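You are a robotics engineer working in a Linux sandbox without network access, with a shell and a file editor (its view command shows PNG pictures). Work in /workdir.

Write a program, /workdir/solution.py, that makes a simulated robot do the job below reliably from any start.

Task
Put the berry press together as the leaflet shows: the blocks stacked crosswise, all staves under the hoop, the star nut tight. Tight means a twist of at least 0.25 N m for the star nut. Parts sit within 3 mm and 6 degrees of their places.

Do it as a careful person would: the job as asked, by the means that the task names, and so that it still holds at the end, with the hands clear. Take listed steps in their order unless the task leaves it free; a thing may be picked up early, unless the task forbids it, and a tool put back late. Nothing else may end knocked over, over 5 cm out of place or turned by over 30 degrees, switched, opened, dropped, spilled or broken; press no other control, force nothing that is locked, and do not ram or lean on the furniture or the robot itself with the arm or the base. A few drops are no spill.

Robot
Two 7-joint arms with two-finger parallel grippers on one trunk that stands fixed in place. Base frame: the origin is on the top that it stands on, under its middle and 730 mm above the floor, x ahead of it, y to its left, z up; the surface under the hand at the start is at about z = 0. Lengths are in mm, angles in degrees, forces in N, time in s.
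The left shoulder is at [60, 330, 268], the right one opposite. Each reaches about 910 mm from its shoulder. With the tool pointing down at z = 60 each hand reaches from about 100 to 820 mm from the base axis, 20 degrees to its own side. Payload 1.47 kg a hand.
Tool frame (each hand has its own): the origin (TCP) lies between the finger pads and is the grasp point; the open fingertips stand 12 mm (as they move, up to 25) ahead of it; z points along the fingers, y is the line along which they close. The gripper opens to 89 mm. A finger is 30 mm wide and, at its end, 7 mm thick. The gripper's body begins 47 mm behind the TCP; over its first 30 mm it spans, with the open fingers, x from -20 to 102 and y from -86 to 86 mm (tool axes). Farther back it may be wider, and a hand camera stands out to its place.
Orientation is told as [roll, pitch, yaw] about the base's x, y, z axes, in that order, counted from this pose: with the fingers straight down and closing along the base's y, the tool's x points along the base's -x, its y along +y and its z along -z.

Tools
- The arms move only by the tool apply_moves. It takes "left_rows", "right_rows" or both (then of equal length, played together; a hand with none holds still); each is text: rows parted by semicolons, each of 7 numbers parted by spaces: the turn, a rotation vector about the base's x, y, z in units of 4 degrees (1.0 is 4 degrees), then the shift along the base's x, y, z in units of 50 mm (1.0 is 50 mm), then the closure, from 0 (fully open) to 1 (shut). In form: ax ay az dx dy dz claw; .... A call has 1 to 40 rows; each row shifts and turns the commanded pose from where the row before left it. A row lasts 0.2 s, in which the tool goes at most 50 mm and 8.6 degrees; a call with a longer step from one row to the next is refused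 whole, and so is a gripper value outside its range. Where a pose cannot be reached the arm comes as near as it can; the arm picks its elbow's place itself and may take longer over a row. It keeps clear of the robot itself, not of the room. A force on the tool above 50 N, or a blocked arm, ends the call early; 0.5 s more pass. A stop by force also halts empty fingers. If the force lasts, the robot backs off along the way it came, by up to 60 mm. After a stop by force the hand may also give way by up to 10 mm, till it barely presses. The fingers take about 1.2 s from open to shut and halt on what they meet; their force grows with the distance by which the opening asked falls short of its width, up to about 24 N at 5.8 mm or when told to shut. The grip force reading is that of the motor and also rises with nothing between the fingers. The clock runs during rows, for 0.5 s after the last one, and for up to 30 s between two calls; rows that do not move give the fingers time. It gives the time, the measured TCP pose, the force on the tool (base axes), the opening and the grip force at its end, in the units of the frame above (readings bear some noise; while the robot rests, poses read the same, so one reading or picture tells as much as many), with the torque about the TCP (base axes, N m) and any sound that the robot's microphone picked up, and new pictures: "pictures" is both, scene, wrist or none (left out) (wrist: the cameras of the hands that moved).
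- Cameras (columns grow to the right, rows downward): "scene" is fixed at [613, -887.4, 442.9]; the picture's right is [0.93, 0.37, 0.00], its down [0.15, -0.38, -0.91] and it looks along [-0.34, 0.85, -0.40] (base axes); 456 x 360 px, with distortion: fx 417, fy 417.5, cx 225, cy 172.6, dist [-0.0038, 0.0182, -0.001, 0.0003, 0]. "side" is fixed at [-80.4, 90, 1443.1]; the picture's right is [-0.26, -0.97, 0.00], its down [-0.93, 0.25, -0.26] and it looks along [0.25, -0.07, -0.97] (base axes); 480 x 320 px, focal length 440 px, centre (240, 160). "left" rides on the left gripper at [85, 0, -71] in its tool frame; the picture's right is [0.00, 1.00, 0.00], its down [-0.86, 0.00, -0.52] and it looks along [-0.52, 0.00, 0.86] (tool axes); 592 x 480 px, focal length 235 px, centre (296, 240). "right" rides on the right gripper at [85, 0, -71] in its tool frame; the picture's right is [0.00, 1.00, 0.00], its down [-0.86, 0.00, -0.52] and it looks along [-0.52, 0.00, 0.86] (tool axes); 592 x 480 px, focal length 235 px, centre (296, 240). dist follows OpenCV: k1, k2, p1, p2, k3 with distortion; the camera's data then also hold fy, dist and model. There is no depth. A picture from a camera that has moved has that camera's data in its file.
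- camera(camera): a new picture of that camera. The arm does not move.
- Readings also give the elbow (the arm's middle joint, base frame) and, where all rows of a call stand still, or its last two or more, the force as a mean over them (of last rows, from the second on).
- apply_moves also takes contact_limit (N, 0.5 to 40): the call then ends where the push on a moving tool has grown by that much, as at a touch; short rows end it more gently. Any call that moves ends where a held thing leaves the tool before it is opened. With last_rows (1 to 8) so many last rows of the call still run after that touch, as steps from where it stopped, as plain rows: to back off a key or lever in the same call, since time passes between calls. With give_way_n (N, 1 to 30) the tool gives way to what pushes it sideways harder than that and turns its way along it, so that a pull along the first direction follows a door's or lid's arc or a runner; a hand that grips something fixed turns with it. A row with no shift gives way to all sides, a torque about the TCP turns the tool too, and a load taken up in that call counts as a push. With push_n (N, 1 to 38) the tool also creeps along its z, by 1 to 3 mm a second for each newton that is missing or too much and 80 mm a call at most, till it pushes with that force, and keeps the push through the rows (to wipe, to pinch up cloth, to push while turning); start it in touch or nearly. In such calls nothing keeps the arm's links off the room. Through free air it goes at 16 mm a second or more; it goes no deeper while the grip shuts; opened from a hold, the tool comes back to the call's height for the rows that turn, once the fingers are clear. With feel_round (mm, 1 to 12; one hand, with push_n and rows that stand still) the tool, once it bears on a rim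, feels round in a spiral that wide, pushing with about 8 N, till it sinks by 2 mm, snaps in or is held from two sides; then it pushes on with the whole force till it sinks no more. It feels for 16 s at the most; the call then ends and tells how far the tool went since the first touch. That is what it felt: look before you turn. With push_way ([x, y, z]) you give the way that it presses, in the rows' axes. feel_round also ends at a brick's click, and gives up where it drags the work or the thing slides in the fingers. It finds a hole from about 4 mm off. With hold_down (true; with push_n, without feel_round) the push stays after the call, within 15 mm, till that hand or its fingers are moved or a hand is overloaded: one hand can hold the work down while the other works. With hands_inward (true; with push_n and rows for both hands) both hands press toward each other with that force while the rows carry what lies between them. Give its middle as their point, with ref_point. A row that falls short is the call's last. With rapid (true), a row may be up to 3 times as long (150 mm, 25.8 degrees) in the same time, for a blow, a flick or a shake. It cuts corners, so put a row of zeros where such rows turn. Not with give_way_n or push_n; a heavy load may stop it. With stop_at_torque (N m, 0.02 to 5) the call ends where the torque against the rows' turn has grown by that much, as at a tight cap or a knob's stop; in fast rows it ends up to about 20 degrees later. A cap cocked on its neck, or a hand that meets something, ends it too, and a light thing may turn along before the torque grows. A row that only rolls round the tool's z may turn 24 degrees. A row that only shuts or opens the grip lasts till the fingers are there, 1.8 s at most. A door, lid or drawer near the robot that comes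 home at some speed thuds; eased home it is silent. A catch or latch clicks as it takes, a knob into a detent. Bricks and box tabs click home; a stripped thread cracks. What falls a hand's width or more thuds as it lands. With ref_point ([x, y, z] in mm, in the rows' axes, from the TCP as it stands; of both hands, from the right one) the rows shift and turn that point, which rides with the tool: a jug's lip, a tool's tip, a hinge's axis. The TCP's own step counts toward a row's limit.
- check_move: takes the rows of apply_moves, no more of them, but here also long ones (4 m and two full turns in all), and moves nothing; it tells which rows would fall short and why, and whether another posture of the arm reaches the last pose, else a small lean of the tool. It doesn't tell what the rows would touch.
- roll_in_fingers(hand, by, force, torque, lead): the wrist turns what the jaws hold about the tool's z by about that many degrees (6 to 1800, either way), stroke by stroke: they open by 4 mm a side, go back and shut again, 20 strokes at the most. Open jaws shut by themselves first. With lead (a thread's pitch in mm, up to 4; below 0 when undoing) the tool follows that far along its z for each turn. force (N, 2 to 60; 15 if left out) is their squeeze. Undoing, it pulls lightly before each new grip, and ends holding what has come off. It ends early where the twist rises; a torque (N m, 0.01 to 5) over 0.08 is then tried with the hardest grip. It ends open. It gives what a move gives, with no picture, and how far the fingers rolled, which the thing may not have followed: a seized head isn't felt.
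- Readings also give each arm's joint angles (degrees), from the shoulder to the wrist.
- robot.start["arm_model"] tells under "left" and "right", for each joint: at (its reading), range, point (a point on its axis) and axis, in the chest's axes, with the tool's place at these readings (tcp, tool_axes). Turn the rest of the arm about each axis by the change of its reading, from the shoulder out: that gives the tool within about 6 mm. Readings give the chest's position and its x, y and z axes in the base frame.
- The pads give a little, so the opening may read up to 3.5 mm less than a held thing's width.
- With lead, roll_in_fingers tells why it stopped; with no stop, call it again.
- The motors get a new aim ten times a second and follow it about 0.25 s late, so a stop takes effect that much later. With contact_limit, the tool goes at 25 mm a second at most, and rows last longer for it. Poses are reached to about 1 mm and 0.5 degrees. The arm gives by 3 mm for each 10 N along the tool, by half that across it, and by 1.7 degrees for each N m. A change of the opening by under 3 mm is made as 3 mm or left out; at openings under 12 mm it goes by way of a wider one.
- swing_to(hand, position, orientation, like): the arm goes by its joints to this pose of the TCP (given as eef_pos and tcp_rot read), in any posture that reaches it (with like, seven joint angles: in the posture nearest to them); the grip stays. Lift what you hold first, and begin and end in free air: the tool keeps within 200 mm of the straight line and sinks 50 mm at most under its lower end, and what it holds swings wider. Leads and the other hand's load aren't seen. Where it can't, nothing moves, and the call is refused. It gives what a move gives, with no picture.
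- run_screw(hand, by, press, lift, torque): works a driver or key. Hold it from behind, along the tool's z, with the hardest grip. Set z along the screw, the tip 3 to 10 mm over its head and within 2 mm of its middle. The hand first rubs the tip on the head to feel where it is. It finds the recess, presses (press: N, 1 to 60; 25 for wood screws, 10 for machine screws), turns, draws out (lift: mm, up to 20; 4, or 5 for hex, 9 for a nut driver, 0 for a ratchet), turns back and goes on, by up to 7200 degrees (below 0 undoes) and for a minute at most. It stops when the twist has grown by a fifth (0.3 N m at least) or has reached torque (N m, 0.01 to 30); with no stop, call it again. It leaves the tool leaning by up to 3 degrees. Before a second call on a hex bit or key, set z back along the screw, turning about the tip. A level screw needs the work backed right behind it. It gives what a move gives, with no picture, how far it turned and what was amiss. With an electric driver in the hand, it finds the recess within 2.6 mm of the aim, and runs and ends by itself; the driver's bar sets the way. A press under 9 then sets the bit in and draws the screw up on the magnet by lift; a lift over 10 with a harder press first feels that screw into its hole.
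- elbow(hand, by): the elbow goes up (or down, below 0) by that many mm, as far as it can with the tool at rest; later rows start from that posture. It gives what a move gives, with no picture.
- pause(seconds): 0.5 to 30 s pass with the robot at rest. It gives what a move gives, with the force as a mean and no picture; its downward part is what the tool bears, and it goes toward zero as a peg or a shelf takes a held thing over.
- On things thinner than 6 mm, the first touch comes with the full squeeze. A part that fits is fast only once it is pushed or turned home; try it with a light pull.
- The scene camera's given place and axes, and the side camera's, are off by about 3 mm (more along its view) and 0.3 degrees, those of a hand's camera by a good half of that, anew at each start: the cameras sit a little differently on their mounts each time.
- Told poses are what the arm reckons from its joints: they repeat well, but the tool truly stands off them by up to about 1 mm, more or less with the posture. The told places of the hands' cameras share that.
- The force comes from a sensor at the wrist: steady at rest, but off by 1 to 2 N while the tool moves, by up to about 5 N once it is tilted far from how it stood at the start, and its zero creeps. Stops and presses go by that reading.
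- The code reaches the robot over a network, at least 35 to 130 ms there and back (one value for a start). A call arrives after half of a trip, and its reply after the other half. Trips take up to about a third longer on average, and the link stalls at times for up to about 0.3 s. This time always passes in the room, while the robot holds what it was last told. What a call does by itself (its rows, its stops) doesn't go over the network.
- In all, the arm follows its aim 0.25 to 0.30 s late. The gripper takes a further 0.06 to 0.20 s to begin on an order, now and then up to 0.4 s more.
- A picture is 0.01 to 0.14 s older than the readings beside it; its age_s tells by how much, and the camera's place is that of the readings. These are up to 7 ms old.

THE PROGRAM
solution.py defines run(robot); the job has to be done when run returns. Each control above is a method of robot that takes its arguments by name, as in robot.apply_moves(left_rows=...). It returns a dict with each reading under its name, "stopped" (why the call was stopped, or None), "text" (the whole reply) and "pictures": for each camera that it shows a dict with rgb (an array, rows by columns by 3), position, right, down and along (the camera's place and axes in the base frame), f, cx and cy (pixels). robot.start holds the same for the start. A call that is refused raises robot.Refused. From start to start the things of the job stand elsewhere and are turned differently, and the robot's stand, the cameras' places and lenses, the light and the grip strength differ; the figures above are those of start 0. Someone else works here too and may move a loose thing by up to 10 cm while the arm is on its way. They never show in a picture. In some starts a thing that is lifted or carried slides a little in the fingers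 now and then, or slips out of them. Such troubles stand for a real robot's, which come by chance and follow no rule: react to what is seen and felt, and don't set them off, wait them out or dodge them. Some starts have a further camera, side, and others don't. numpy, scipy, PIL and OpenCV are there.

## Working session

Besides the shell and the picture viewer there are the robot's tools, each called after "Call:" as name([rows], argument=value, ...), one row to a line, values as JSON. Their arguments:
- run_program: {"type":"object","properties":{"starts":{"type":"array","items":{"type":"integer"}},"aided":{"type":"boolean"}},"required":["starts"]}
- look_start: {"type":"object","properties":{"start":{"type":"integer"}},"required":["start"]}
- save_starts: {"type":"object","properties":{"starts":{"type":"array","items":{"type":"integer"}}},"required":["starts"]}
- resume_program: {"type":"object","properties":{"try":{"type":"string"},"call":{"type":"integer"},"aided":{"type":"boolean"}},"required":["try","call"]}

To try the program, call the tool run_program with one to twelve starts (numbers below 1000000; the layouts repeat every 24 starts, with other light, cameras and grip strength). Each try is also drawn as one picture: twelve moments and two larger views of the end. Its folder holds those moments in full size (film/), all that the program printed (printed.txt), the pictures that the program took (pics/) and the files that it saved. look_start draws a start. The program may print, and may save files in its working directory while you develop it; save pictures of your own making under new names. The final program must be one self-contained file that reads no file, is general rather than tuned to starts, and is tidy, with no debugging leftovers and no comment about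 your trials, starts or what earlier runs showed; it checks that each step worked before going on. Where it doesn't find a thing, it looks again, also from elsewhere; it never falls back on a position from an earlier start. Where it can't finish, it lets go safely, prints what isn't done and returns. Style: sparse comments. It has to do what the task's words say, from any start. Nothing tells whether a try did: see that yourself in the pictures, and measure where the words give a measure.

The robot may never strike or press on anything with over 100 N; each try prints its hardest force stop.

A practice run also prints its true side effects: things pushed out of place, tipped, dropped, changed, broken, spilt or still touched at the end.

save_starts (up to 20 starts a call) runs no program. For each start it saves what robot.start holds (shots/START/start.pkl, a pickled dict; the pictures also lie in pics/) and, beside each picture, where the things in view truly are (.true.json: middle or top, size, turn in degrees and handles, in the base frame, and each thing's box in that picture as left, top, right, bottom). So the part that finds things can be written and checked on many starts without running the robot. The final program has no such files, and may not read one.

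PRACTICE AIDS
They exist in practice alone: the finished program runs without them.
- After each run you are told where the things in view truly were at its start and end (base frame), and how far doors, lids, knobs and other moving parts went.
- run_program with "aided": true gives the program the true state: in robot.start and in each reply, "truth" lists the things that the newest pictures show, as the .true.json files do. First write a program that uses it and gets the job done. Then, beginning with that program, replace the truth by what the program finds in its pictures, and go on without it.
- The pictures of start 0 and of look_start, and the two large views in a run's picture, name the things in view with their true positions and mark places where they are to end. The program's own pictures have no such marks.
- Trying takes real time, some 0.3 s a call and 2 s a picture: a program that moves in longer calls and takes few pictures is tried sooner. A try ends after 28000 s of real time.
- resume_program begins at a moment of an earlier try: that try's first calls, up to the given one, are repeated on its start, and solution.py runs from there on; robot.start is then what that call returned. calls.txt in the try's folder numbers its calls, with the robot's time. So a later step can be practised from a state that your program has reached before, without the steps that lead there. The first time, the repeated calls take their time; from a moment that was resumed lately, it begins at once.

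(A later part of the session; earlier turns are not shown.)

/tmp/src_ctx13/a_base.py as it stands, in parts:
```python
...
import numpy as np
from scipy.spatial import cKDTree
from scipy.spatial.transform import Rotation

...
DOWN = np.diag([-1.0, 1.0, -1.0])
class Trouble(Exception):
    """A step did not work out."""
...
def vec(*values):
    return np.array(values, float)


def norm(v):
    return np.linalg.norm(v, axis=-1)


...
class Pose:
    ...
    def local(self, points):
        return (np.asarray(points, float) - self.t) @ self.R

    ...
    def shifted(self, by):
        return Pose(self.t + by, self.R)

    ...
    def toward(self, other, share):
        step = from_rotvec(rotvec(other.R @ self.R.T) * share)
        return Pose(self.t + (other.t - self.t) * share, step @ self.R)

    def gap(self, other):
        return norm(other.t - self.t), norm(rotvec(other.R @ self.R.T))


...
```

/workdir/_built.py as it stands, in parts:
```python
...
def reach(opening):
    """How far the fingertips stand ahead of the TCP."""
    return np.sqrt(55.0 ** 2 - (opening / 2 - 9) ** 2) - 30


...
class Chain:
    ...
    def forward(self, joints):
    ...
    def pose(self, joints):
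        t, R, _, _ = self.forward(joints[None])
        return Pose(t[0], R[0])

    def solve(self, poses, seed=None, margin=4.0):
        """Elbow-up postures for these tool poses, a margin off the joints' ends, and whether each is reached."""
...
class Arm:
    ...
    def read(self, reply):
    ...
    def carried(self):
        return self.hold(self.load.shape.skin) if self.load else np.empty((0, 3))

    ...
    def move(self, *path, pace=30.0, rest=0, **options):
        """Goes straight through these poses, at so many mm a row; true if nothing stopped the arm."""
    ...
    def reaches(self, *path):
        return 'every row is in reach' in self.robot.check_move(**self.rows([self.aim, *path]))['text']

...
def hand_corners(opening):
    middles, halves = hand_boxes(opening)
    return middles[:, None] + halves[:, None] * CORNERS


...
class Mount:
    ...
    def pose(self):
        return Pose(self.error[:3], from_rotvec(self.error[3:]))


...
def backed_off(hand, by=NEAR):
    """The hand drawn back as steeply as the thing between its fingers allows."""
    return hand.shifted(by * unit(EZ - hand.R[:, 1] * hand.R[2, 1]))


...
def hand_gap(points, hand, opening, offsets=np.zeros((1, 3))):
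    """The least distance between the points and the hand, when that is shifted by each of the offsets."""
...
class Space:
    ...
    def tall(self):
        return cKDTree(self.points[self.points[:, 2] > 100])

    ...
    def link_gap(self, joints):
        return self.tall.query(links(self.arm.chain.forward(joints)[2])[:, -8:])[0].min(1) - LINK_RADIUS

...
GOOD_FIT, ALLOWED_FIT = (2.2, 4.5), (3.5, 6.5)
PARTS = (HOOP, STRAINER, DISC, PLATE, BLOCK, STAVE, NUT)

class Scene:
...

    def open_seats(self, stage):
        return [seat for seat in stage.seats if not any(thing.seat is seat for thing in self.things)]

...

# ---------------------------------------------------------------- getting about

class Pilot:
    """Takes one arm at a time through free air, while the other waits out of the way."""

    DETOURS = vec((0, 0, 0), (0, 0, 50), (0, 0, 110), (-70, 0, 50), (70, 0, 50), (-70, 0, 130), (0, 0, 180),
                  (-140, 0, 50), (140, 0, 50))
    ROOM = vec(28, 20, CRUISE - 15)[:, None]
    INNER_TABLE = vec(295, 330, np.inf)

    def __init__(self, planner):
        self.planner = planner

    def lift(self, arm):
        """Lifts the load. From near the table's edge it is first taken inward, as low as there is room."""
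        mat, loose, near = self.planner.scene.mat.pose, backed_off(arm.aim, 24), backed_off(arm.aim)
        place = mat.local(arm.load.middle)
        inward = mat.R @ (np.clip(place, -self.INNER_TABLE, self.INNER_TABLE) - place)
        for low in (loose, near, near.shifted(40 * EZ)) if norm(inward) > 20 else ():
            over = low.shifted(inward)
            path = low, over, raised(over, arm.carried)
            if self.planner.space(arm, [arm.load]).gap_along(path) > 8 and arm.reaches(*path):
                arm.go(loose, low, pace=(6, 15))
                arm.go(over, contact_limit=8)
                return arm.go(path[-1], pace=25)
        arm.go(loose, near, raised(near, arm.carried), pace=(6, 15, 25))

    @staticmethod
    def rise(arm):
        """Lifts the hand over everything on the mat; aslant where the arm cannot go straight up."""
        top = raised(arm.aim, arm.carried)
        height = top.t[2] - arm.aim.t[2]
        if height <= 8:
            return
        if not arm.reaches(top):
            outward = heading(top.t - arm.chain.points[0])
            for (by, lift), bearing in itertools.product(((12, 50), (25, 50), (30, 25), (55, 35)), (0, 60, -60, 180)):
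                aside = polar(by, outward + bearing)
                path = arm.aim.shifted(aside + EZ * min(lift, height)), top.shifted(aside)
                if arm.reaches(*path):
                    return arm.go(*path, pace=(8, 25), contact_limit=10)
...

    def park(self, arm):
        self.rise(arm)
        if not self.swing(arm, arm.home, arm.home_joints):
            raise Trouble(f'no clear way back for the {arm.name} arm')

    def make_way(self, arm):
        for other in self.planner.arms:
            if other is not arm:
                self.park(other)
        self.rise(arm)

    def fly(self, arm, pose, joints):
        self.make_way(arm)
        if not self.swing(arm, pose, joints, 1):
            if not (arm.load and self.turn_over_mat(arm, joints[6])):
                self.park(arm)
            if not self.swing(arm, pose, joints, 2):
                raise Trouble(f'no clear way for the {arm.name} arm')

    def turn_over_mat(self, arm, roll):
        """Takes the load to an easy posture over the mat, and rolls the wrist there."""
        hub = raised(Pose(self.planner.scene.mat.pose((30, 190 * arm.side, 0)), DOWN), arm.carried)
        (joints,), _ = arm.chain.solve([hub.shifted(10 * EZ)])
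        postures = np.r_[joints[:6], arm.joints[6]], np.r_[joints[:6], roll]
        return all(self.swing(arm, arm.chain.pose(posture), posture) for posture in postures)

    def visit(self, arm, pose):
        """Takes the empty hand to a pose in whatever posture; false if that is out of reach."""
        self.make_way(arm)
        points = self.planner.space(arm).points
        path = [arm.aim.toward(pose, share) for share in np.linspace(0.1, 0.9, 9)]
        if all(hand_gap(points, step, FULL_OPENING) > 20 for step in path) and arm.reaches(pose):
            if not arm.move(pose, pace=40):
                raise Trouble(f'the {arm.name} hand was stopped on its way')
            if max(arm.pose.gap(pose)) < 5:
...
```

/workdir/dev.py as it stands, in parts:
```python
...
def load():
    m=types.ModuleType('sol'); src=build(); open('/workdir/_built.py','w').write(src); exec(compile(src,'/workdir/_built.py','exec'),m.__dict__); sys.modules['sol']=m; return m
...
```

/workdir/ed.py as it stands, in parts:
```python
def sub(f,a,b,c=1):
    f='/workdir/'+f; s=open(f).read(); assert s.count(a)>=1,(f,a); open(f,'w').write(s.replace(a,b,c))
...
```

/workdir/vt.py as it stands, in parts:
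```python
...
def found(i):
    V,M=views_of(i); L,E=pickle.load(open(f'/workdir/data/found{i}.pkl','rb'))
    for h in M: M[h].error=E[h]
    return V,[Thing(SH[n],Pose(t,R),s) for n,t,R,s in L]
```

```bash
cd /workdir && grep -h "REFUSED" runs/05*/log.txt | cut -c20-120 | sort | uniq -c; sed -n 1,20p src/a_base.py; python3 - <<'E'
from ed import *
s=open(H).read()
lift=s[s.index("    def lift(self"):s.index("    def park(self")]
lift=lift.replace("""        mat, loose, near = self.planner.scene.mat.pose, backed_off(arm.aim, 24), backed_off(arm.aim)
        place = mat.local(arm.load.middle)
        inward = mat.R @ (np.clip(place, -self.INNER_TABLE, self.INNER_TABLE) - place)
""","""        loose, near = backed_off(arm.aim, 24), backed_off(arm.aim)
        inward = self.planner.scene.inward(arm.load.middle)
""")
new='''# ---------------------------------------------------------------- getting about

class Roadmap:
    """Roomy postures by way of which an arm may swing to an end, and what each swing between them costs."""

    DETOURS = vec((0, 0, 0), (0, 0, 50), (0, 0, 110), (0, 0, 180), (-70, 0, 50), (70, 0, 50), (-70, 0, 130),
                  (-140, 0, 50), (140, 0, 50), (0, -90, 50), (0, 90, 50))
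    ROOM = vec(28, 20, CRUISE - 15)[:, None]
    EFFORT = vec(1, 1, 1, 1, 0.6, 0.6, 0.3)

    def __init__(self, space, end):
        self.space, arm = space, space.arm
        stops = self.stops(np.linspace(arm.joints, end, 5))
        stops = stops[(self.gaps(stops)[0] > self.ROOM - 5).all(0)]
        self.postures = np.r_[[arm.joints], stops, [end]]
        self.here, self.end = 0, len(self.postures) - 1
        tolls = 40 + norm(space.scene.inward(arm.chain.forward(self.postures)[0])) * (3 if arm.load else 1)
        self.costs = tolls + norm((self.postures[:, None] - self.postures) * self.EFFORT)

    def stops(self, direct):
        """Postures beside the direct way, and easy ones over the mat with the wrist rolled as on that way."""
        arm = self.space.arm
        poses = [arm.chain.pose(posture).shifted(by) for posture in direct for by in self.DETOURS]
        beside, reached = arm.chain.solve(poses, np.repeat(direct, len(self.DETOURS), 0))
        hubs = [Pose((330, y * arm.side, z), DOWN) for y in (100, 250) for z in (250, 320)]
        easy = [np.r_[hub[:6], roll] for hub in arm.chain.solve(hubs)[0] for roll in direct[::2, 6]]
        return np.r_[beside[reached], easy, [arm.home_joints]]

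    def gaps(self, postures):
        """The room round the hand, round the links and under the hand in each posture, and the hand's points."""
        space, arm = self.space, self.space.arm
        t, R, _, _ = arm.chain.forward(postures)
        skin = np.r_[np.zeros((1, 3)), hand_corners(arm.opening).reshape(-1, 3), arm.carried[::15]]
        skin = skin @ R.transpose(0, 2, 1) + t[:, None]
        room = space.tall.query(skin, distance_upper_bound=80)[0].min(1)
        for k in np.flatnonzero(room < 80):
            room[k] = min(room[k], hand_gap(space.tall.data, Pose(t[k], R[k]), arm.opening))
        return np.array([np.minimum(room, 30), space.link_gap(postures), skin[..., 2].min(1)]), skin

    def clear(self, leg):
        """Whether there is room when the joints turn evenly along this leg; less is asked near its ends."""
        start, end = self.postures[list(leg)]
        gaps, skin = self.gaps(np.linspace(start, end, 4 + int(np.abs(end - start).max() / 4)))
        travel = norm(skin[:, None] - skin[[0, -1]]).max(2)
        near_ends = (gaps[:, None, [0, -1]] - 4 + travel / 12).min(2)
        bulge = cKDTree(np.linspace(skin[0, 0], skin[-1, 0], 20)).query(skin[:, 0])[0].max()
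        return bulge < 190 and (gaps >= np.minimum(near_ends, self.ROOM)).all()

    def next_stop(self):
        """The first stop of the cheapest route that is clear all the way, if there is one."""
        for _ in range(250):
            onward = dijkstra(self.costs.T, indices=self.end, return_predecessors=True)[1]
            if onward[self.here] < 0:
                break
            route = [self.here]
            while route[-1] != self.end:
                route.append(onward[route[-1]])
            blocked = next(itertools.filterfalse(self.clear, zip(route, route[1:])), None)
            if not blocked:
                return route[1]
            self.costs[blocked] = np.inf
        return None

    def follow(self, pose):
        """Swings the arm to its end, at which the hand has this pose; false if no way is found."""
        arm = self.space.arm
        for _ in range(8):
            stop = self.next_stop()
            if stop is None:
                break
            if not arm.swing(pose if stop == self.end else arm.chain.pose(self.postures[stop]), self.postures[stop]):
                self.costs[self.here, stop] = np.inf
            elif stop == self.end:
                return True
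            else:
                self.costs[:, self.here] = np.inf
                self.here, self.postures[stop] = stop, arm.joints
        return False


class Pilot:
    """Takes one arm at a time through free air, while the other waits out of the way."""

    def __init__(self, planner):
        self.planner = planner

'''+lift+'''    def park(self, arm):
        self.rise(arm)
        if not self.swing(arm, arm.home, arm.home_joints):
            raise Trouble(f'no clear way back for the {arm.name} arm')

    def make_way(self, arm):
        for other in self.planner.arms:
            if other is not arm:
                self.park(other)
        self.rise(arm)

    def fly(self, arm, pose, joints):
        self.make_way(arm)
        if not self.swing(arm, pose, joints):
            raise Trouble(f'no clear way for the {arm.name} arm')

    def visit(self, arm, pose):
        """Takes the empty hand to a pose in whatever posture; false if that is out of reach."""
        self.make_way(arm)
        points = self.planner.space(arm).points
        path = [arm.aim.toward(pose, share) for share in np.linspace(0.1, 0.9, 9)]
        if all(hand_gap(points, step, FULL_OPENING) > 20 for step in path) and arm.reaches(pose):
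            if not arm.move(pose, pace=40):
                raise Trouble(f'the {arm.name} hand was stopped on its way')
            if max(arm.pose.gap(pose)) < 5:
                return True
        (joints,), (reached,) = arm.chain.solve([pose])
        return reached and self.swing(arm, pose, joints)

    def swing(self, arm, pose, joints):
        if max(arm.pose.gap(pose)) < 2:
            return True
        return Roadmap(self.planner.space(arm, [arm.load], SELF_GAP - 18), joints).follow(pose)
'''
open(H,'w').write(new)
sub(G,"""    def open_seats(self, stage):
""","""    def inward(self, points):
        \"\"\"The shifts that take these points well inside the table's edge.\"\"\"
        mat = self.mat.pose if self.all(UNDERLAY) else Pose((345, 0, 0))
        places = mat.local(points)
        return (np.clip(places, -INNER_TABLE, INNER_TABLE) - places) @ mat.R.T

    def open_seats(self, stage):
""")
sub(G,"""PARTS = (HOOP""","""INNER_TABLE = vec(295, 330, np.inf)
PARTS = (HOOP""")
sub(A,"from scipy.spatial import cKDTree\n","from scipy.sparse.csgraph import dijkstra\nfrom scipy.spatial import cKDTree\n")
E
grep -n "turn_over_mat\|INNER_TABLE\|clearance" *.py | grep -v _built
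```

```text
    348 REFUSED swing_to it found no way there; nothing moved
"""Assembles the berry press as its leaflet shows, guided by the hand cameras and the wrist force."""
import collections
import contextlib
import functools
import itertools

import cv2
import numpy as np
from scipy.spatial import cKDTree
from scipy.spatial.transform import Rotation

HANDS = ('left', 'right')
EX, EY, EZ = np.eye(3)
DOWN = np.diag([-1.0, 1.0, -1.0])


class Trouble(Exception):
    """A step did not work out."""


t1.py:12:    print(qa.round(),ok,'%.1f'%J.pilot.clearance(sp,qa,q1))
t_plan.py:22:_t=Pilot.turn_over_mat
t_plan.py:25:Pilot.turn_over_mat=tom
t_plan.py:33:    if not GO and norm(np.clip(pl,-Pilot.INNER_TABLE,Pilot.INNER_TABLE)-pl)>20: GO.append('[edge %d up]'%norm(np.clip(pl,-Pilot.INNER_TABLE,Pilot.INNER_TABLE)-pl))
```

```bash
cd /workdir && ls && wc -l src/*.py && cat src/h_pilot.py
```

```text
__pycache__
_built.py
brief
bundle.npy
crop.py
data
dev.py
ed.py
fallback_1.py.txt
harness.py
kin0.py
lg
lib0.py
m1.py
m2.py
m3.py
m4.py
m5.py
meas.py
memlog.sh
mont.py
offs.pkl
par.sh
pics
rl.py
runs
shots
showv.py
solution.py
src
start0
t1.py
t2.py
t_audit.py
t_board.py
t_cmp.py
t_col.py
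t_crops.py
t_false.py
t_find.py
t_gap.py
t_grasp.py
t_load.py
t_mem.py
t_nut.py
t_nut2.py
t_nut3.py
t_nut4.py
t_nut5.py
t_nut6.py
t_plan.py
t_plate.py
t_probe.py
t_real.py
t_refine.py
t_rest.py
t_routes.py
t_single.py
t_slips.py
t_survey.py
t_table.py
t_tmp.py
t_top.py
t_trace.py
t_vias.py
truth.py
v
vt.py
xp.py
   111 src/a_base.py
   203 src/b_arm.py
   218 src/c_shapes.py
   293 src/d_vision.py
   256 src/e_search.py
   462 src/f_plan.py
   114 src/g_scene.py
   148 src/h_pilot.py
   288 src/i_watch.py
   328 src/j_job.py
  2421 total
# ---------------------------------------------------------------- getting about

class Roadmap:
    """Roomy postures by way of which an arm may swing to an end, and what each swing between them costs."""

    DETOURS = vec((0, 0, 0), (0, 0, 50), (0, 0, 110), (0, 0, 180), (-70, 0, 50), (70, 0, 50), (-70, 0, 130),
                  (-140, 0, 50), (140, 0, 50), (0, -90, 50), (0, 90, 50))
    ROOM = vec(28, 20, CRUISE - 15)[:, None]
    EFFORT = vec(1, 1, 1, 1, 0.6, 0.6, 0.3)

    def __init__(self, space, end):
        self.space, arm = space, space.arm
        stops = self.stops(np.linspace(arm.joints, end, 5))
        stops = stops[(self.gaps(stops)[0] > self.ROOM - 5).all(0)]
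        self.postures = np.r_[[arm.joints], stops, [end]]
        self.here, self.end = 0, len(self.postures) - 1
        tolls = 40 + norm(space.scene.inward(arm.chain.forward(self.postures)[0])) * (3 if arm.load else 1)
        self.costs = tolls + norm((self.postures[:, None] - self.postures) * self.EFFORT)

    def stops(self, direct):
        """Postures beside the direct way, and easy ones over the mat with the wrist rolled as on that way."""
        arm = self.space.arm
        poses = [arm.chain.pose(posture).shifted(by) for posture in direct for by in self.DETOURS]
        beside, reached = arm.chain.solve(poses, np.repeat(direct, len(self.DETOURS), 0))
        hubs = [Pose((330, y * arm.side, z), DOWN) for y in (100, 250) for z in (250, 320)]
        easy = [np.r_[hub[:6], roll] for hub in arm.chain.solve(hubs)[0] for roll in direct[::2, 6]]
        return np.r_[beside[reached], easy, [arm.home_joints]]

    def gaps(self, postures):
        """The room round the hand, round the links and under the hand in each posture, and the hand's points."""
        space, arm = self.space, self.space.arm
        t, R, _, _ = arm.chain.forward(postures)
        skin = np.r_[np.zeros((1, 3)), hand_corners(arm.opening).reshape(-1, 3), arm.carried[::15]]
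        skin = skin @ R.transpose(0, 2, 1) + t[:, None]
        room = space.tall.query(skin, distance_upper_bound=80)[0].min(1)
        for k in np.flatnonzero(room < 80):
            room[k] = min(room[k], hand_gap(space.tall.data, Pose(t[k], R[k]), arm.opening))
        return np.array([np.minimum(room, 30), space.link_gap(postures), skin[..., 2].min(1)]), skin

    def clear(self, leg):
        """Whether there is room when the joints turn evenly along this leg; less is asked near its ends."""
        start, end = self.postures[list(leg)]
        gaps, skin = self.gaps(np.linspace(start, end, 4 + int(np.abs(end - start).max() / 4)))
        travel = norm(skin[:, None] - skin[[0, -1]]).max(2)
        near_ends = (gaps[:, None, [0, -1]] - 4 + travel / 12).min(2)
        bulge = cKDTree(np.linspace(skin[0, 0], skin[-1, 0], 20)).query(skin[:, 0])[0].max()
        return bulge < 190 and (gaps >= np.minimum(near_ends, self.ROOM)).all()

    def next_stop(self):
        """The first stop of the cheapest route that is clear all the way, if there is one."""
        for _ in range(250):
            onward = dijkstra(self.costs.T, indices=self.end, return_predecessors=True)[1]
            if onward[self.here] < 0:
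                break
            route = [self.here]
            while route[-1] != self.end:
                route.append(onward[route[-1]])
            blocked = next(itertools.filterfalse(self.clear, zip(route, route[1:])), None)
            if not blocked:
                return route[1]
            self.costs[blocked] = np.inf
        return None

    def follow(self, pose):
        """Swings the arm to its end, at which the hand has this pose; false if no way is found."""
        arm = self.space.arm
        for _ in range(8):
            stop = self.next_stop()
            if stop is None:
                break
            if not arm.swing(pose if stop == self.end else arm.chain.pose(self.postures[stop]), self.postures[stop]):
                self.costs[self.here, stop] = np.inf
            elif stop == self.end:
                return True
            else:
                self.costs[:, self.here] = np.inf
                self.here, self.postures[stop] = stop, arm.joints
        return False


class Pilot:
    """Takes one arm at a time through free air, while the other waits out of the way."""

    def __init__(self, planner):
        self.planner = planner

    def lift(self, arm):
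        """Lifts the load. From near the table's edge it is first taken inward, as low as there is room."""
        loose, near = backed_off(arm.aim, 24), backed_off(arm.aim)
        inward = self.planner.scene.inward(arm.load.middle)
        for low in (loose, near, near.shifted(40 * EZ)) if norm(inward) > 20 else ():
            over = low.shifted(inward)
            path = low, over, raised(over, arm.carried)
            if self.planner.space(arm, [arm.load]).gap_along(path) > 8 and arm.reaches(*path):
                arm.go(loose, low, pace=(6, 15))
                arm.go(over, contact_limit=8)
                return arm.go(path[-1], pace=25)
        arm.go(loose, near, raised(near, arm.carried), pace=(6, 15, 25))

    @staticmethod
    def rise(arm):
        """Lifts the hand over everything on the mat; aslant where the arm cannot go straight up."""
        top = raised(arm.aim, arm.carried)
        height = top.t[2] - arm.aim.t[2]
        if height <= 8:
            return
        if not arm.reaches(top):
            outward = heading(top.t - arm.chain.points[0])
            for (by, lift), bearing in itertools.product(((12, 50), (25, 50), (30, 25), (55, 35)), (0, 60, -60, 180)):
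                aside = polar(by, outward + bearing)
                path = arm.aim.shifted(aside + EZ * min(lift, height)), top.shifted(aside)
                if arm.reaches(*path):
                    return arm.go(*path, pace=(8, 25), contact_limit=10)
        arm.go(top)

    def park(self, arm):
        self.rise(arm)
        if not self.swing(arm, arm.home, arm.home_joints):
            raise Trouble(f'no clear way back for the {arm.name} arm')

    def make_way(self, arm):
        for other in self.planner.arms:
            if other is not arm:
                self.park(other)
        self.rise(arm)

    def fly(self, arm, pose, joints):
        self.make_way(arm)
        if not self.swing(arm, pose, joints):
            raise Trouble(f'no clear way for the {arm.name} arm')

    def visit(self, arm, pose):
        """Takes the empty hand to a pose in whatever posture; false if that is out of reach."""
        self.make_way(arm)
        points = self.planner.space(arm).points
        path = [arm.aim.toward(pose, share) for share in np.linspace(0.1, 0.9, 9)]
        if all(hand_gap(points, step, FULL_OPENING) > 20 for step in path) and arm.reaches(pose):
            if not arm.move(pose, pace=40):
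                raise Trouble(f'the {arm.name} hand was stopped on its way')
            if max(arm.pose.gap(pose)) < 5:
                return True
        (joints,), (reached,) = arm.chain.solve([pose])
        return reached and self.swing(arm, pose, joints)

    def swing(self, arm, pose, joints):
        if max(arm.pose.gap(pose)) < 2:
            return True
        return Roadmap(self.planner.space(arm, [arm.load], SELF_GAP - 18), joints).follow(pose)
```

```bash
cd /workdir && cat t_plan.py && cat harness.py && cat par.sh && cat dev.py
```

```text
from vt import *
import sys,types
class FakeRobot:
    def __init__(s,i): s.start=pickle.load(open(f'shots/{i}/start.pkl','rb'))
def setup(i):
    L,E=pickle.load(open(f'/workdir/data/scene{i}.pkl','rb')); K=[]
    for n,t,R,s,lv in L:
        K.append(Thing(SH[n],Pose(t,R),s)); K[-1].level=lv
    J=Job(FakeRobot(i)); J.scene.things=K
    return J
CNT=collections.Counter()
def fswing(a,pose,joints):
    CNT['swing']+=1; a.pose=a.aim=pose; a.joints=joints; return True
def fgo(a,*path,**k):
    for p in path:
        a.joints=a.chain.solve([p],a.joints)[0][0]; a.pose=a.aim=p
GO=[]
def fgo2(a,*path,**k):
    if 'contact_limit' in k: GO.append('[in %d at %d]'%(norm(path[-1].t-a.aim.t),a.aim(a.carried)[:,2].min()))
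    fgo(a,*path,**k)
Arm.swing=fswing; Arm.go=fgo2; Arm.reaches=lambda a,*p:bool(a.chain.solve(p,a.joints,0)[1].all())
_t=Pilot.turn_over_mat
def tom(p,a,r):
    ok=_t(p,a,r); GO.append('[HUB %s]'%ok); return ok
Pilot.turn_over_mat=tom
def fly(J,m):
    a=m.arm; s=''
    try:
        a.opening=m.pick.opening; J.pilot.fly(a,m.pick.top,m.pick.joints)
    except Trouble as e: s+='[NOWAY pick %s]'%e; fswing(a,m.pick.top,m.pick.joints)
    a.load,a.hold,a.opening=m.thing,m.pick.grasp.pose.inv(),m.pick.grasp.width
    m.thing.pose=m.pick.pose; fgo(a,m.pick.hand); pl=J.scene.mat.pose.local(m.thing.middle); J.pilot.lift(a)
    if not GO and norm(np.clip(pl,-Pilot.INNER_TABLE,Pilot.INNER_TABLE)-pl)>20: GO.append('[edge %d up]'%norm(np.clip(pl,-Pilot.INNER_TABLE,Pilot.INNER_TABLE)-pl))
    w=wound_back(a,m.put) if m.thing.shape is NUT and isinstance(m.put.pose,Goal) else m.put
    try: J.pilot.fly(a,w.top,w.joints)
    except Trouble as e: s+='[NOWAY put %s]'%e; fswing(a,w.top,w.joints)
    a.load=None; a.opening=m.put.opening
    s+=''.join(GO); GO.clear()
    return s
def go(i,verbose,stop=None):
    J=setup(i); sc=J.scene; CNT.clear()
    for a in J.arms: fswing(a,a.home,a.home_joints)
    t00=time.time(); txt=''; n=0; tf=0
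    while sc.undone():
        st=sc.undone()[0]; t0=time.time()
        try: m=J.plan(st)
        except Trouble as e:
            things=e.things; G=sc.goals(st)
            if stop: return J
            txt+=' FAIL(%s %s)'%(st.shape.name,[t.middle.round() for t in things]); things[0].seat=G[0].seat; things[0].pose=G[0].shifted(-EZ*st.drop); continue
        if isinstance(m,Shove):
            txt+=' SHOVE(%s %s gap %.1f cost %.0f tilt %d)'%(m.arm.name,m.by.round(),m.pick.gap,m.pick.cost,angle(m.pick.hand.R[:,2],-EZ)); m.thing.pose=m.thing.pose.shifted(m.by-4*unit(m.by)); m.thing.moves+=1; continue
        th=m.thing; final=isinstance(m.put.pose,Goal); n+=1
        if verbose: print('%.1fs'%(time.time()-t0),desc(th),m.arm.name,'final' if final else 'aside %s'%m.put.pose.t.round(),'gap %.1f %.1f'%(m.pick.gap,m.put.gap),'cost %.1f %.1f %.1f'%(m.pick.cost,m.pick.grasp.cost,m.put.cost),'w',m.pick.grasp.width,'op',m.pick.opening,m.put.opening,'tilt %d %d'%(angle(m.pick.hand.R[:,2],-EZ),angle(m.put.hand.R[:,2],-EZ)))
        t1=time.time()
        txt+=' %s%s%d%s'%(th.shape.name[:2] if th.shape is not NUT else 'N',m.arm.name[0].upper(),m.cost,'' if final else '*')+('!' if m.pick.gap<3 else '')+fly(J,m); tf+=time.time()-t1
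        th.moves+=1
        if final: th.pose=m.put.pose.shifted(-EZ*st.drop); th.seat=m.put.pose.seat
        else: th.pose=m.put.pose; th.seat=None
    print(i,'%.0fs (fly %.0f) moves %d swings %d'%(time.time()-t00,tf,n,CNT['swing']),txt,flush=True)
if __name__=='__main__':
    for i in sys.argv[1:]: go(int(i),len(sys.argv)==2)
import os
os.environ.setdefault('OMP_NUM_THREADS','1')
import sys; sys.path.insert(0,'/workdir')
import dev,pickle,cv2,time,traceback,functools,numpy as np
cv2.setNumThreads(1)
S=dev.load(); globals().update({k:v for k,v in S.__dict__.items() if not k.startswith('__')})
open('built.py','w').write(dev.build())
LOG=open('log.txt','w'); T0=time.time(); ST=dict(n=0,t=0,truth={},pic=0,rt=0,job=None,view=None)
os.makedirs('ov',exist_ok=True)
def log(*a): print('%4d %5.0f %4.0f'%(ST['n'],ST['t'],time.time()-T0),*a,file=LOG,flush=True)
NAME={'round strainer':STRAINER,'half pressing plate':PLATE,'press block':BLOCK,'red thrust disc':DISC,'basket stave':STAVE}
def f1(v): return '('+' '.join('%.1f'%x for x in np.ravel(v))+')'
def desc(t):
    R=t.pose.R; return '%s %s y%.1f t%.1f sc%.2f%s'%(t.shape.name,f1(t.middle),heading(R[:,0]),angle(R[:,2],EZ),t.score,'L' if t.level else '')
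def err(t):
    L=[k for k in ST['truth'] if NAME.get(k['name']) is t.shape]
    if not L: return ''
    k=min(L,key=lambda k:norm(np.array(k['centre'])-t.middle)); e=t.middle-k['centre']
    if norm(e)>25: return ''
    return 'ERR%s true y%s t%s'%(f1(e),k['yaw'],k['tilt'])
class Proxy:
    def __init__(s,r): s.r=r; s.start=r.start; s.Refused=r.Refused
    def __getattr__(s,name):
        f=getattr(s.r,name)
        def call(**k):
            t=time.time(); ST['n']+=1
            try: r=f(**k)
            except s.r.Refused as e:
                log('   REFUSED',name,str(e)[:200]); raise
            ST['rt']+=time.time()-t; ST['t']=r.get('time',ST['t'])
            if name=='camera': ST['truth']=r.get('truth',[])
            hand=k.get('hand') or k.get('camera') or ('left' if 'left_rows' in k else 'right')
            if name=='check_move':
                if 'every row is in reach' not in r['text']: log('   CHECK',r['text'][:300])
            elif name!='camera':
                log('      .',name[:5],hand[0],f1(r[hand+'_eef_pos']),f1(r[hand+'_tcp_rot']),'F',f1(r[hand+'_wrist_force']),'op',r[hand+'_opening'],'j7 %.0f'%r[hand+'_joint angles'][6],(r.get('stopped') or '').replace('the force on the tool changed by as much as was asked','TOUCH').split('; the commanded')[0][:160])
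                snd=[v for kk,v in r.items() if 'sound' in kk or 'heard' in kk]
                if snd: log('   SOUND',snd)
            return r
        return call
COL={'stave':(0,255,0),'block':(255,255,0),'base':(0,255,255)}
def overlay(view,tag,things=None):
    allt=ST['job'].scene.things; s=2
    im=cv2.resize(view.rgb[...,::-1],None,fx=s,fy=s,interpolation=cv2.INTER_CUBIC)
    for t in things or allt:
        if not len(t.shape.points): continue
        m=Match(t,[view],allt)
        for u,v in view.project(t.pose(t.shape.points[m.index])):
            cv2.circle(im,(int(((u+.5)*s-.5)*16),int(((v+.5)*s-.5)*16)),16,COL.get(t.shape.name,(255,0,255)),-1,cv2.LINE_AA,4)
    cv2.imwrite('ov/%04d_%s.jpg'%(view.n,tag),im,[1,88])
def dump(tag):
    J=ST['job']
    d=dict(things=[(t.shape.name,t.pose.t,t.pose.R,t.score,t.level,t.moves,[(i,j) for i,st in enumerate(STAGES) for j,q in enumerate(st.seats) if q is t.seat]) for t in J.scene.things],
        arms=[dict(error=a.mount.error.copy(),white=a.mount.white,claw=a.claw,aim=(a.aim.t,a.aim.R),load=J.scene.things.index(a.load) if a.load in J.scene.things else None,hold=a.hold and (a.hold.t,a.hold.R),width=a.width) for a in J.arms],start={k:v for k,v in J.robot.start.items() if k!='pictures'})
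    pickle.dump(d,open('ov/%04d_%s.state'%(ST['n'],tag),'wb'))
def wrap(cls,name,before=None,after=None):
    raw=cls.__dict__[name]; static=isinstance(raw,staticmethod); f=raw.__func__ if static else raw
    def g(*a,**k):
        c=before(*a,**k) if before else None
        try: r=f(*a,**k)
        except Trouble as e:
            if after: after(c,e,*a,**k)
            raise
        if after: after(c,r,*a,**k)
        return r
    setattr(cls,name,staticmethod(g) if static else g)
def a_look(c,v,arm):
    v.n=ST['n']; ST['view']=v
    pickle.dump(dict(jpg=cv2.imencode('.png',v.rgb)[1],told=(v.told.t,v.told.R),f=v.f,centre=v.centre,tool=(v.tool.t,v.tool.R),opening=arm.opening,hand=arm.name,error=arm.mount.error.copy(),white=arm.mount.white,truth=ST['truth'],hold=arm.load and (arm.load.shape.name,arm.hold.t,arm.hold.R,arm.taken.hand.R),things=[(t.shape.name,t.pose.t,t.pose.R,t.level,bool(t.seat)) for t in ST['job'].scene.things]),open('ov/%04d.view'%v.n,'wb'))
wrap(Arm,'look',after=a_look)
def a_survey(c,r,w,*a,**k):
    log('SURVEY',r or '',[f1(a.mount.error*[1,1,1,10,10,10]) for a in w.arms],'missing',[(s.name,w.scene.missing(s)) for s in (RACK,BOARD,*PARTS) if w.scene.missing(s)])
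    for t in w.scene.things[1:]:
        if t not in c: log('    ',desc(t),err(t))
wrap(Watch,'survey',lambda w:[],a_survey)
wrap(Watch,'find_missing',lambda w,*a,**k:(log('FIND',a[1:],ROUNDS.index(a[0][0])),list(w.scene.things))[1],a_survey)
def a_gone(c,r,w,things,views,*a):
    if r: log('  GONE',[desc(t) for t in r]); overlay(views[-1],'gone')
wrap(Watch,'gone',after=a_gone)
def a_refine(c,r,w,t,views):
    log('   refine',desc(t),'moved',f1(t.pose.t-c.t),'%.1f'%c.gap(t.pose)[1],err(t),r or ''); overlay(views[-1],'refine',[t])
wrap(Watch,'refine',lambda w,t,v:t.pose,a_refine)
wrap(Watch,'review',lambda w,t,v:t.pose,a_refine)
wrap(Watch,'audit',lambda w,v:log('AUDIT',len(v)),lambda c,r,w,v:[log('    ',desc(t),'seat' if t.seat else 'LOOSE',err(t),r or '') for t in w.scene.parts if norm((t.middle-w.scene.press.pose.t)[:2])<110 and not t.seat])
def a_press(c,r,w,views): log('   press moved',f1(w.scene.press.pose.t-c.t),'%.2f'%c.gap(w.scene.press.pose)[1],r if isinstance(r,Exception) else f1(np.r_[r.t,rotvec(r.R)]))
wrap(Watch,'refine_press',lambda w,v:w.scene.press.pose,a_press)
def a_load(c,r,w,arm,view):
    d=arm.hold@c.inv(); t=arm.load
    log('   load',desc(t),'in hand',f1(arm.hold(t.shape.middle)-c(t.shape.middle)),f1(rotvec(d.R)),err(t)); overlay(view,'load',[t,w.scene.press])
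wrap(Watch,'follow_load',lambda w,arm,v:arm.hold,a_load)
def a_plan(c,m,j,st):
    if isinstance(m,Exception): return log('PLAN failed',st.name,m)
    if isinstance(m,Drag): return log('PLAN drag %.1fs'%(time.time()-c),desc(m.thing),m.arm.name,f1(m.goal.t),'gap %.1f'%m.pick.gap)
    if isinstance(m,Shove): return log('PLAN shove ASIDE %.1fs'%(time.time()-c),desc(m.thing),m.arm.name,f1(m.by),'gap %.1f'%m.pick.gap)
    log('PLAN',st.name,'%.1fs'%(time.time()-c),desc(m.thing),m.arm.name,'final' if isinstance(m.put.pose,Goal) else 'ASIDE','to',f1(m.put.pose.t),'gap %.1f %.1f'%(m.pick.gap,m.put.gap),'cost %.1f %.1f %.1f'%(m.pick.cost,m.pick.grasp.cost,m.put.cost),'w',m.pick.grasp.width,'op',m.pick.opening,m.put.opening,'tilt %d %d'%(angle(m.pick.hand.R[:,2],-EZ),angle(m.put.hand.R[:,2],-EZ)))
wrap(Job,'plan',lambda j,st:(dump('plan'),time.time())[1],a_plan)
def a_lower(c,r,j,arm,target,stage): log('  LOWER',r or '','calls',ST['n']-c[0],'height %.1f'%(arm.load.pose.t[2]-target.t[2]),'side',f1((arm.aim.t-c[1])[:2]))
wrap(Job,'lower',lambda j,arm,*a:(ST['n'],arm.aim.t),a_lower)
def a_check(c,r,j,arm,t,seat):
    log('  CHECK',desc(t),'seated' if t.seat else 'NOT SEATED' if seat else 'aside',f1(misfit(t,j.scene.press.pose@seat)) if seat else '',err(t),r or '')
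wrap(Job,'check',after=a_check)
class Abort(Exception): pass
def b_step(j,st):
    n=sum(bool(t.seat) for t in j.scene.parts); ST['best']=max(ST.get('best',0),n); ST.setdefault('cnt',collections.Counter())[n]+=1
    if n<ST['best']-ST.get('back',2) or ST['cnt'][n]>ST.get('limit',9) or n>=ST.get('upto',99): raise Abort('%d seated, best %d'%(n,ST['best']))
wrap(Job,'step',b_step,lambda c,r,*a:r and log('TROUBLE',r))
wrap(Job,'recover',after=lambda c,r,*a:r and log('TROUBLE in recover',r))
wrap(Planner,'put_down',lambda p,arm,goals:log('  REPLAN put',len(goals)))
def b_roll(*a,**k):
    if ST.get('noroll'): raise Abort('nut engaged')
wrap(Arm,'roll',b_roll)
wrap(Job,'feel_top',after=lambda c,r,*a:log('  NUT TOP',r))
AIM=open('aim.txt','w')
wrap(Arm,'move',after=lambda c,r,a,*p,**k:print(ST['n'],a.name,int(r is True),int('contact_limit' in k),int(bool(a.load)),*np.round(np.r_[a.aim.t,a.pose.t-a.aim.t,rotvec(a.pose.R@a.aim.R.T)],2),file=AIM,flush=True))
wrap(Job,'trim',lambda j,arm,t:(ST['n'],arm.load.pose.t-t.t),lambda c,r,j,arm,t:log('  TRIM',ST['n']-c[0],f1(c[1]),f1(arm.load.pose.t-t.t)))
init=Job.__init__
def init2(s,r): init(s,r); ST['job']=s
Job.__init__=init2
SH={s.name:s for s in (STAND,PRESS,UNDERLAY,RACK,BOARD,HOOP,STRAINER,DISC,PLATE,NUT,BLOCK,STAVE)}
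def restore(J,d):
    J.scene.things[:]=[]
    for n,t,R,sc,lv,mv,seat in d['things']:
        k=Thing(SH[n],Pose(t,Rotation.from_matrix(R).as_matrix()),sc); k.level,k.moves=lv,mv; k.seat=STAGES[seat[0][0]].seats[seat[0][1]] if seat else None; J.scene.things.append(k)
    J.scene.shift_press(J.scene.press.pose)
    for k in J.scene.things:
        if k.seat and 'snap' in ST: k.pose=J.scene.press.pose@k.seat
    for a,e in zip(J.arms,d['arms']):
        a.mount.error,a.mount.white,a.claw,a.aim,a.width=e['error'],e['white'],e['claw'],Pose(*e['aim']),e['width']
        a.aim=a.pose if max(a.aim.gap(a.pose))>3 else a.aim
        if e['load'] is not None: a.load,a.hold=J.scene.things[e['load']],Pose(*e['hold'])
def main(robot,state=None):
    robot=Proxy(robot)
    if state:
        d=pickle.load(open(state,'rb')); robot.start={**d['start'],**robot.start}; ST['n']=int(os.path.basename(state)[:4])
        Watch.survey=lambda w:restore(ST['job'],d)
    try: S.run(robot)
    except Abort as e:
        log('ABORT',e); print('ABORT',e)
    except Exception:
        log('CRASH',traceback.format_exc()); print('CRASH')
    log('END','undone',[s.name for s in ST['job'].scene.undone()],'robot time %.0f'%ST['rt'])
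def inject(plan,seed=0):
    """plan: {seated count: share of the descent}: the load is let go over the press"""
    import re
    rng=np.random.default_rng(seed+int(re.search(r'start(\d+)',os.getcwd()).group(1)))
    plan=dict(plan(rng)); log('INJECT plan',plan); old=Job.line_up
    def line_up(j,arm,way,stage):
        n=sum(bool(t.seat) for t in j.scene.parts)
        if stage is not ASIDE and n in plan:
            share=plan.pop(n); thing=arm.load
            hover=way.hand.shifted(EZ*(stage.hover-stage.drop))
            arm.move(arm.aim.toward(hover,share),contact_limit=8)
            log('INJECT drop',thing.shape.name,'share %.2f'%share,f1(thing.middle))
            arm.grip(min(89,arm.opening+4)); arm.move(rest=3); arm.grip(0)
            if arm.empty:
                j.doubts.append([thing,j.scene.press]); raise Trouble('injected drop')
        return old(j,arm,way,stage)
    Job.line_up=line_up
def inject_pick(plan,seed=0):
    """plan: {seated count: tilt}: the load is let go right after it has been lifted"""
    import re
    rng=np.random.default_rng(seed+int(re.search(r'start(\d+)',os.getcwd()).group(1)))
    plan=dict(plan(rng)); log('INJECT pick plan',plan); old=Job.put
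    def put(j,arm,way):
        n=sum(bool(t.seat) for t in j.scene.parts)
        if n in plan and isinstance(way.pose,Goal):
            tilt=plan.pop(n); thing=arm.load
            for sgn in (1,-1):
                p=arm.aim.turned(turn(arm.aim.R[:,1],sgn*tilt),arm.aim.t).shifted(20*EZ)
                if arm.reaches(p): arm.move(p); break
            log('INJECT drop',thing.shape.name,'tilt %.0f'%tilt,f1(thing.middle))
            arm.grip(min(89,arm.opening+10)); arm.move(rest=3); arm.grip(0)
            raise Trouble('injected drop')
        return old(j,arm,way)
    Job.put=put
def inject_way(plan,seed=0):
    """plan: {seated count: number of drops}: the load is let go somewhere between its pick and the press"""
    import re
    rng=np.random.default_rng(seed+int(re.search(r'start(\d+)',os.getcwd()).group(1)))
    plan=dict(plan(rng)); log('INJECT way plan',plan); old=Job.put; first={}
    S.PATIENCE=S.MOST_SEARCHES=999
    def put(j,arm,way):
        n=sum(bool(t.seat) for t in j.scene.parts)
        if plan.get(n) and isinstance(way.pose,Goal):
            thing=arm.load; src=first.setdefault(n,thing.middle)
            with arm.trying(way.hand): j.pilot.fly(arm,way.top,way.joints)
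            for k in range(9):
                by=((src-thing.middle)*rng.uniform(0,1)**1.3+rng.normal(0,12,3))*(1,1,0)
                if arm.reaches(arm.aim.shifted(by)): arm.go(arm.aim.shifted(by)); break
            plan[n]-=1; ST['cnt'][n]=0
            d=(thing.middle-j.scene.press.pose.t)
            log('INJECT drop',thing.shape.name,f1(thing.middle),'r %.0f'%norm(d[:2]))
            arm.grip(min(89,arm.opening+5)); arm.move(rest=3); arm.grip(0)
            if arm.empty:
                j.doubts.append([thing]); raise Trouble('injected drop')
        return old(j,arm,way)
    Job.put=put
export OMP_NUM_THREADS=1 OPENBLAS_NUM_THREADS=1
p=$1; shift; a=(); b=(); k=0
for x in "$@"; do if (( k%2 )); then b+=($x); else a+=($x); fi; k=$((k+1)); done
python $p ${a[@]} > v/o1.txt 2>&1 & python $p ${b[@]} > v/o2.txt 2>&1; wait; cat v/o1.txt v/o2.txt
import sys,glob,pickle,types,time
import numpy as np, cv2
np.set_printoptions(precision=2,suppress=True,linewidth=170)
def build():
    return '\n\n'.join(open(f).read() for f in sorted(glob.glob('/workdir/src/*.py')))
def load():
    m=types.ModuleType('sol'); src=build(); open('/workdir/_built.py','w').write(src); exec(compile(src,'/workdir/_built.py','exec'),m.__dict__); sys.modules['sol']=m; return m
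OFF={6:(0,100),8:(0,100),9:(-50,150),10:(-50,50),13:(0,50),15:(0,100),19:(0,100),21:(0,100),23:(-50,150)}
def off(i): return np.array([*OFF.get(i%24,(0,0)),0.])
def data(i): return pickle.load(open(f'/workdir/data/{i}.pkl','rb'))
```

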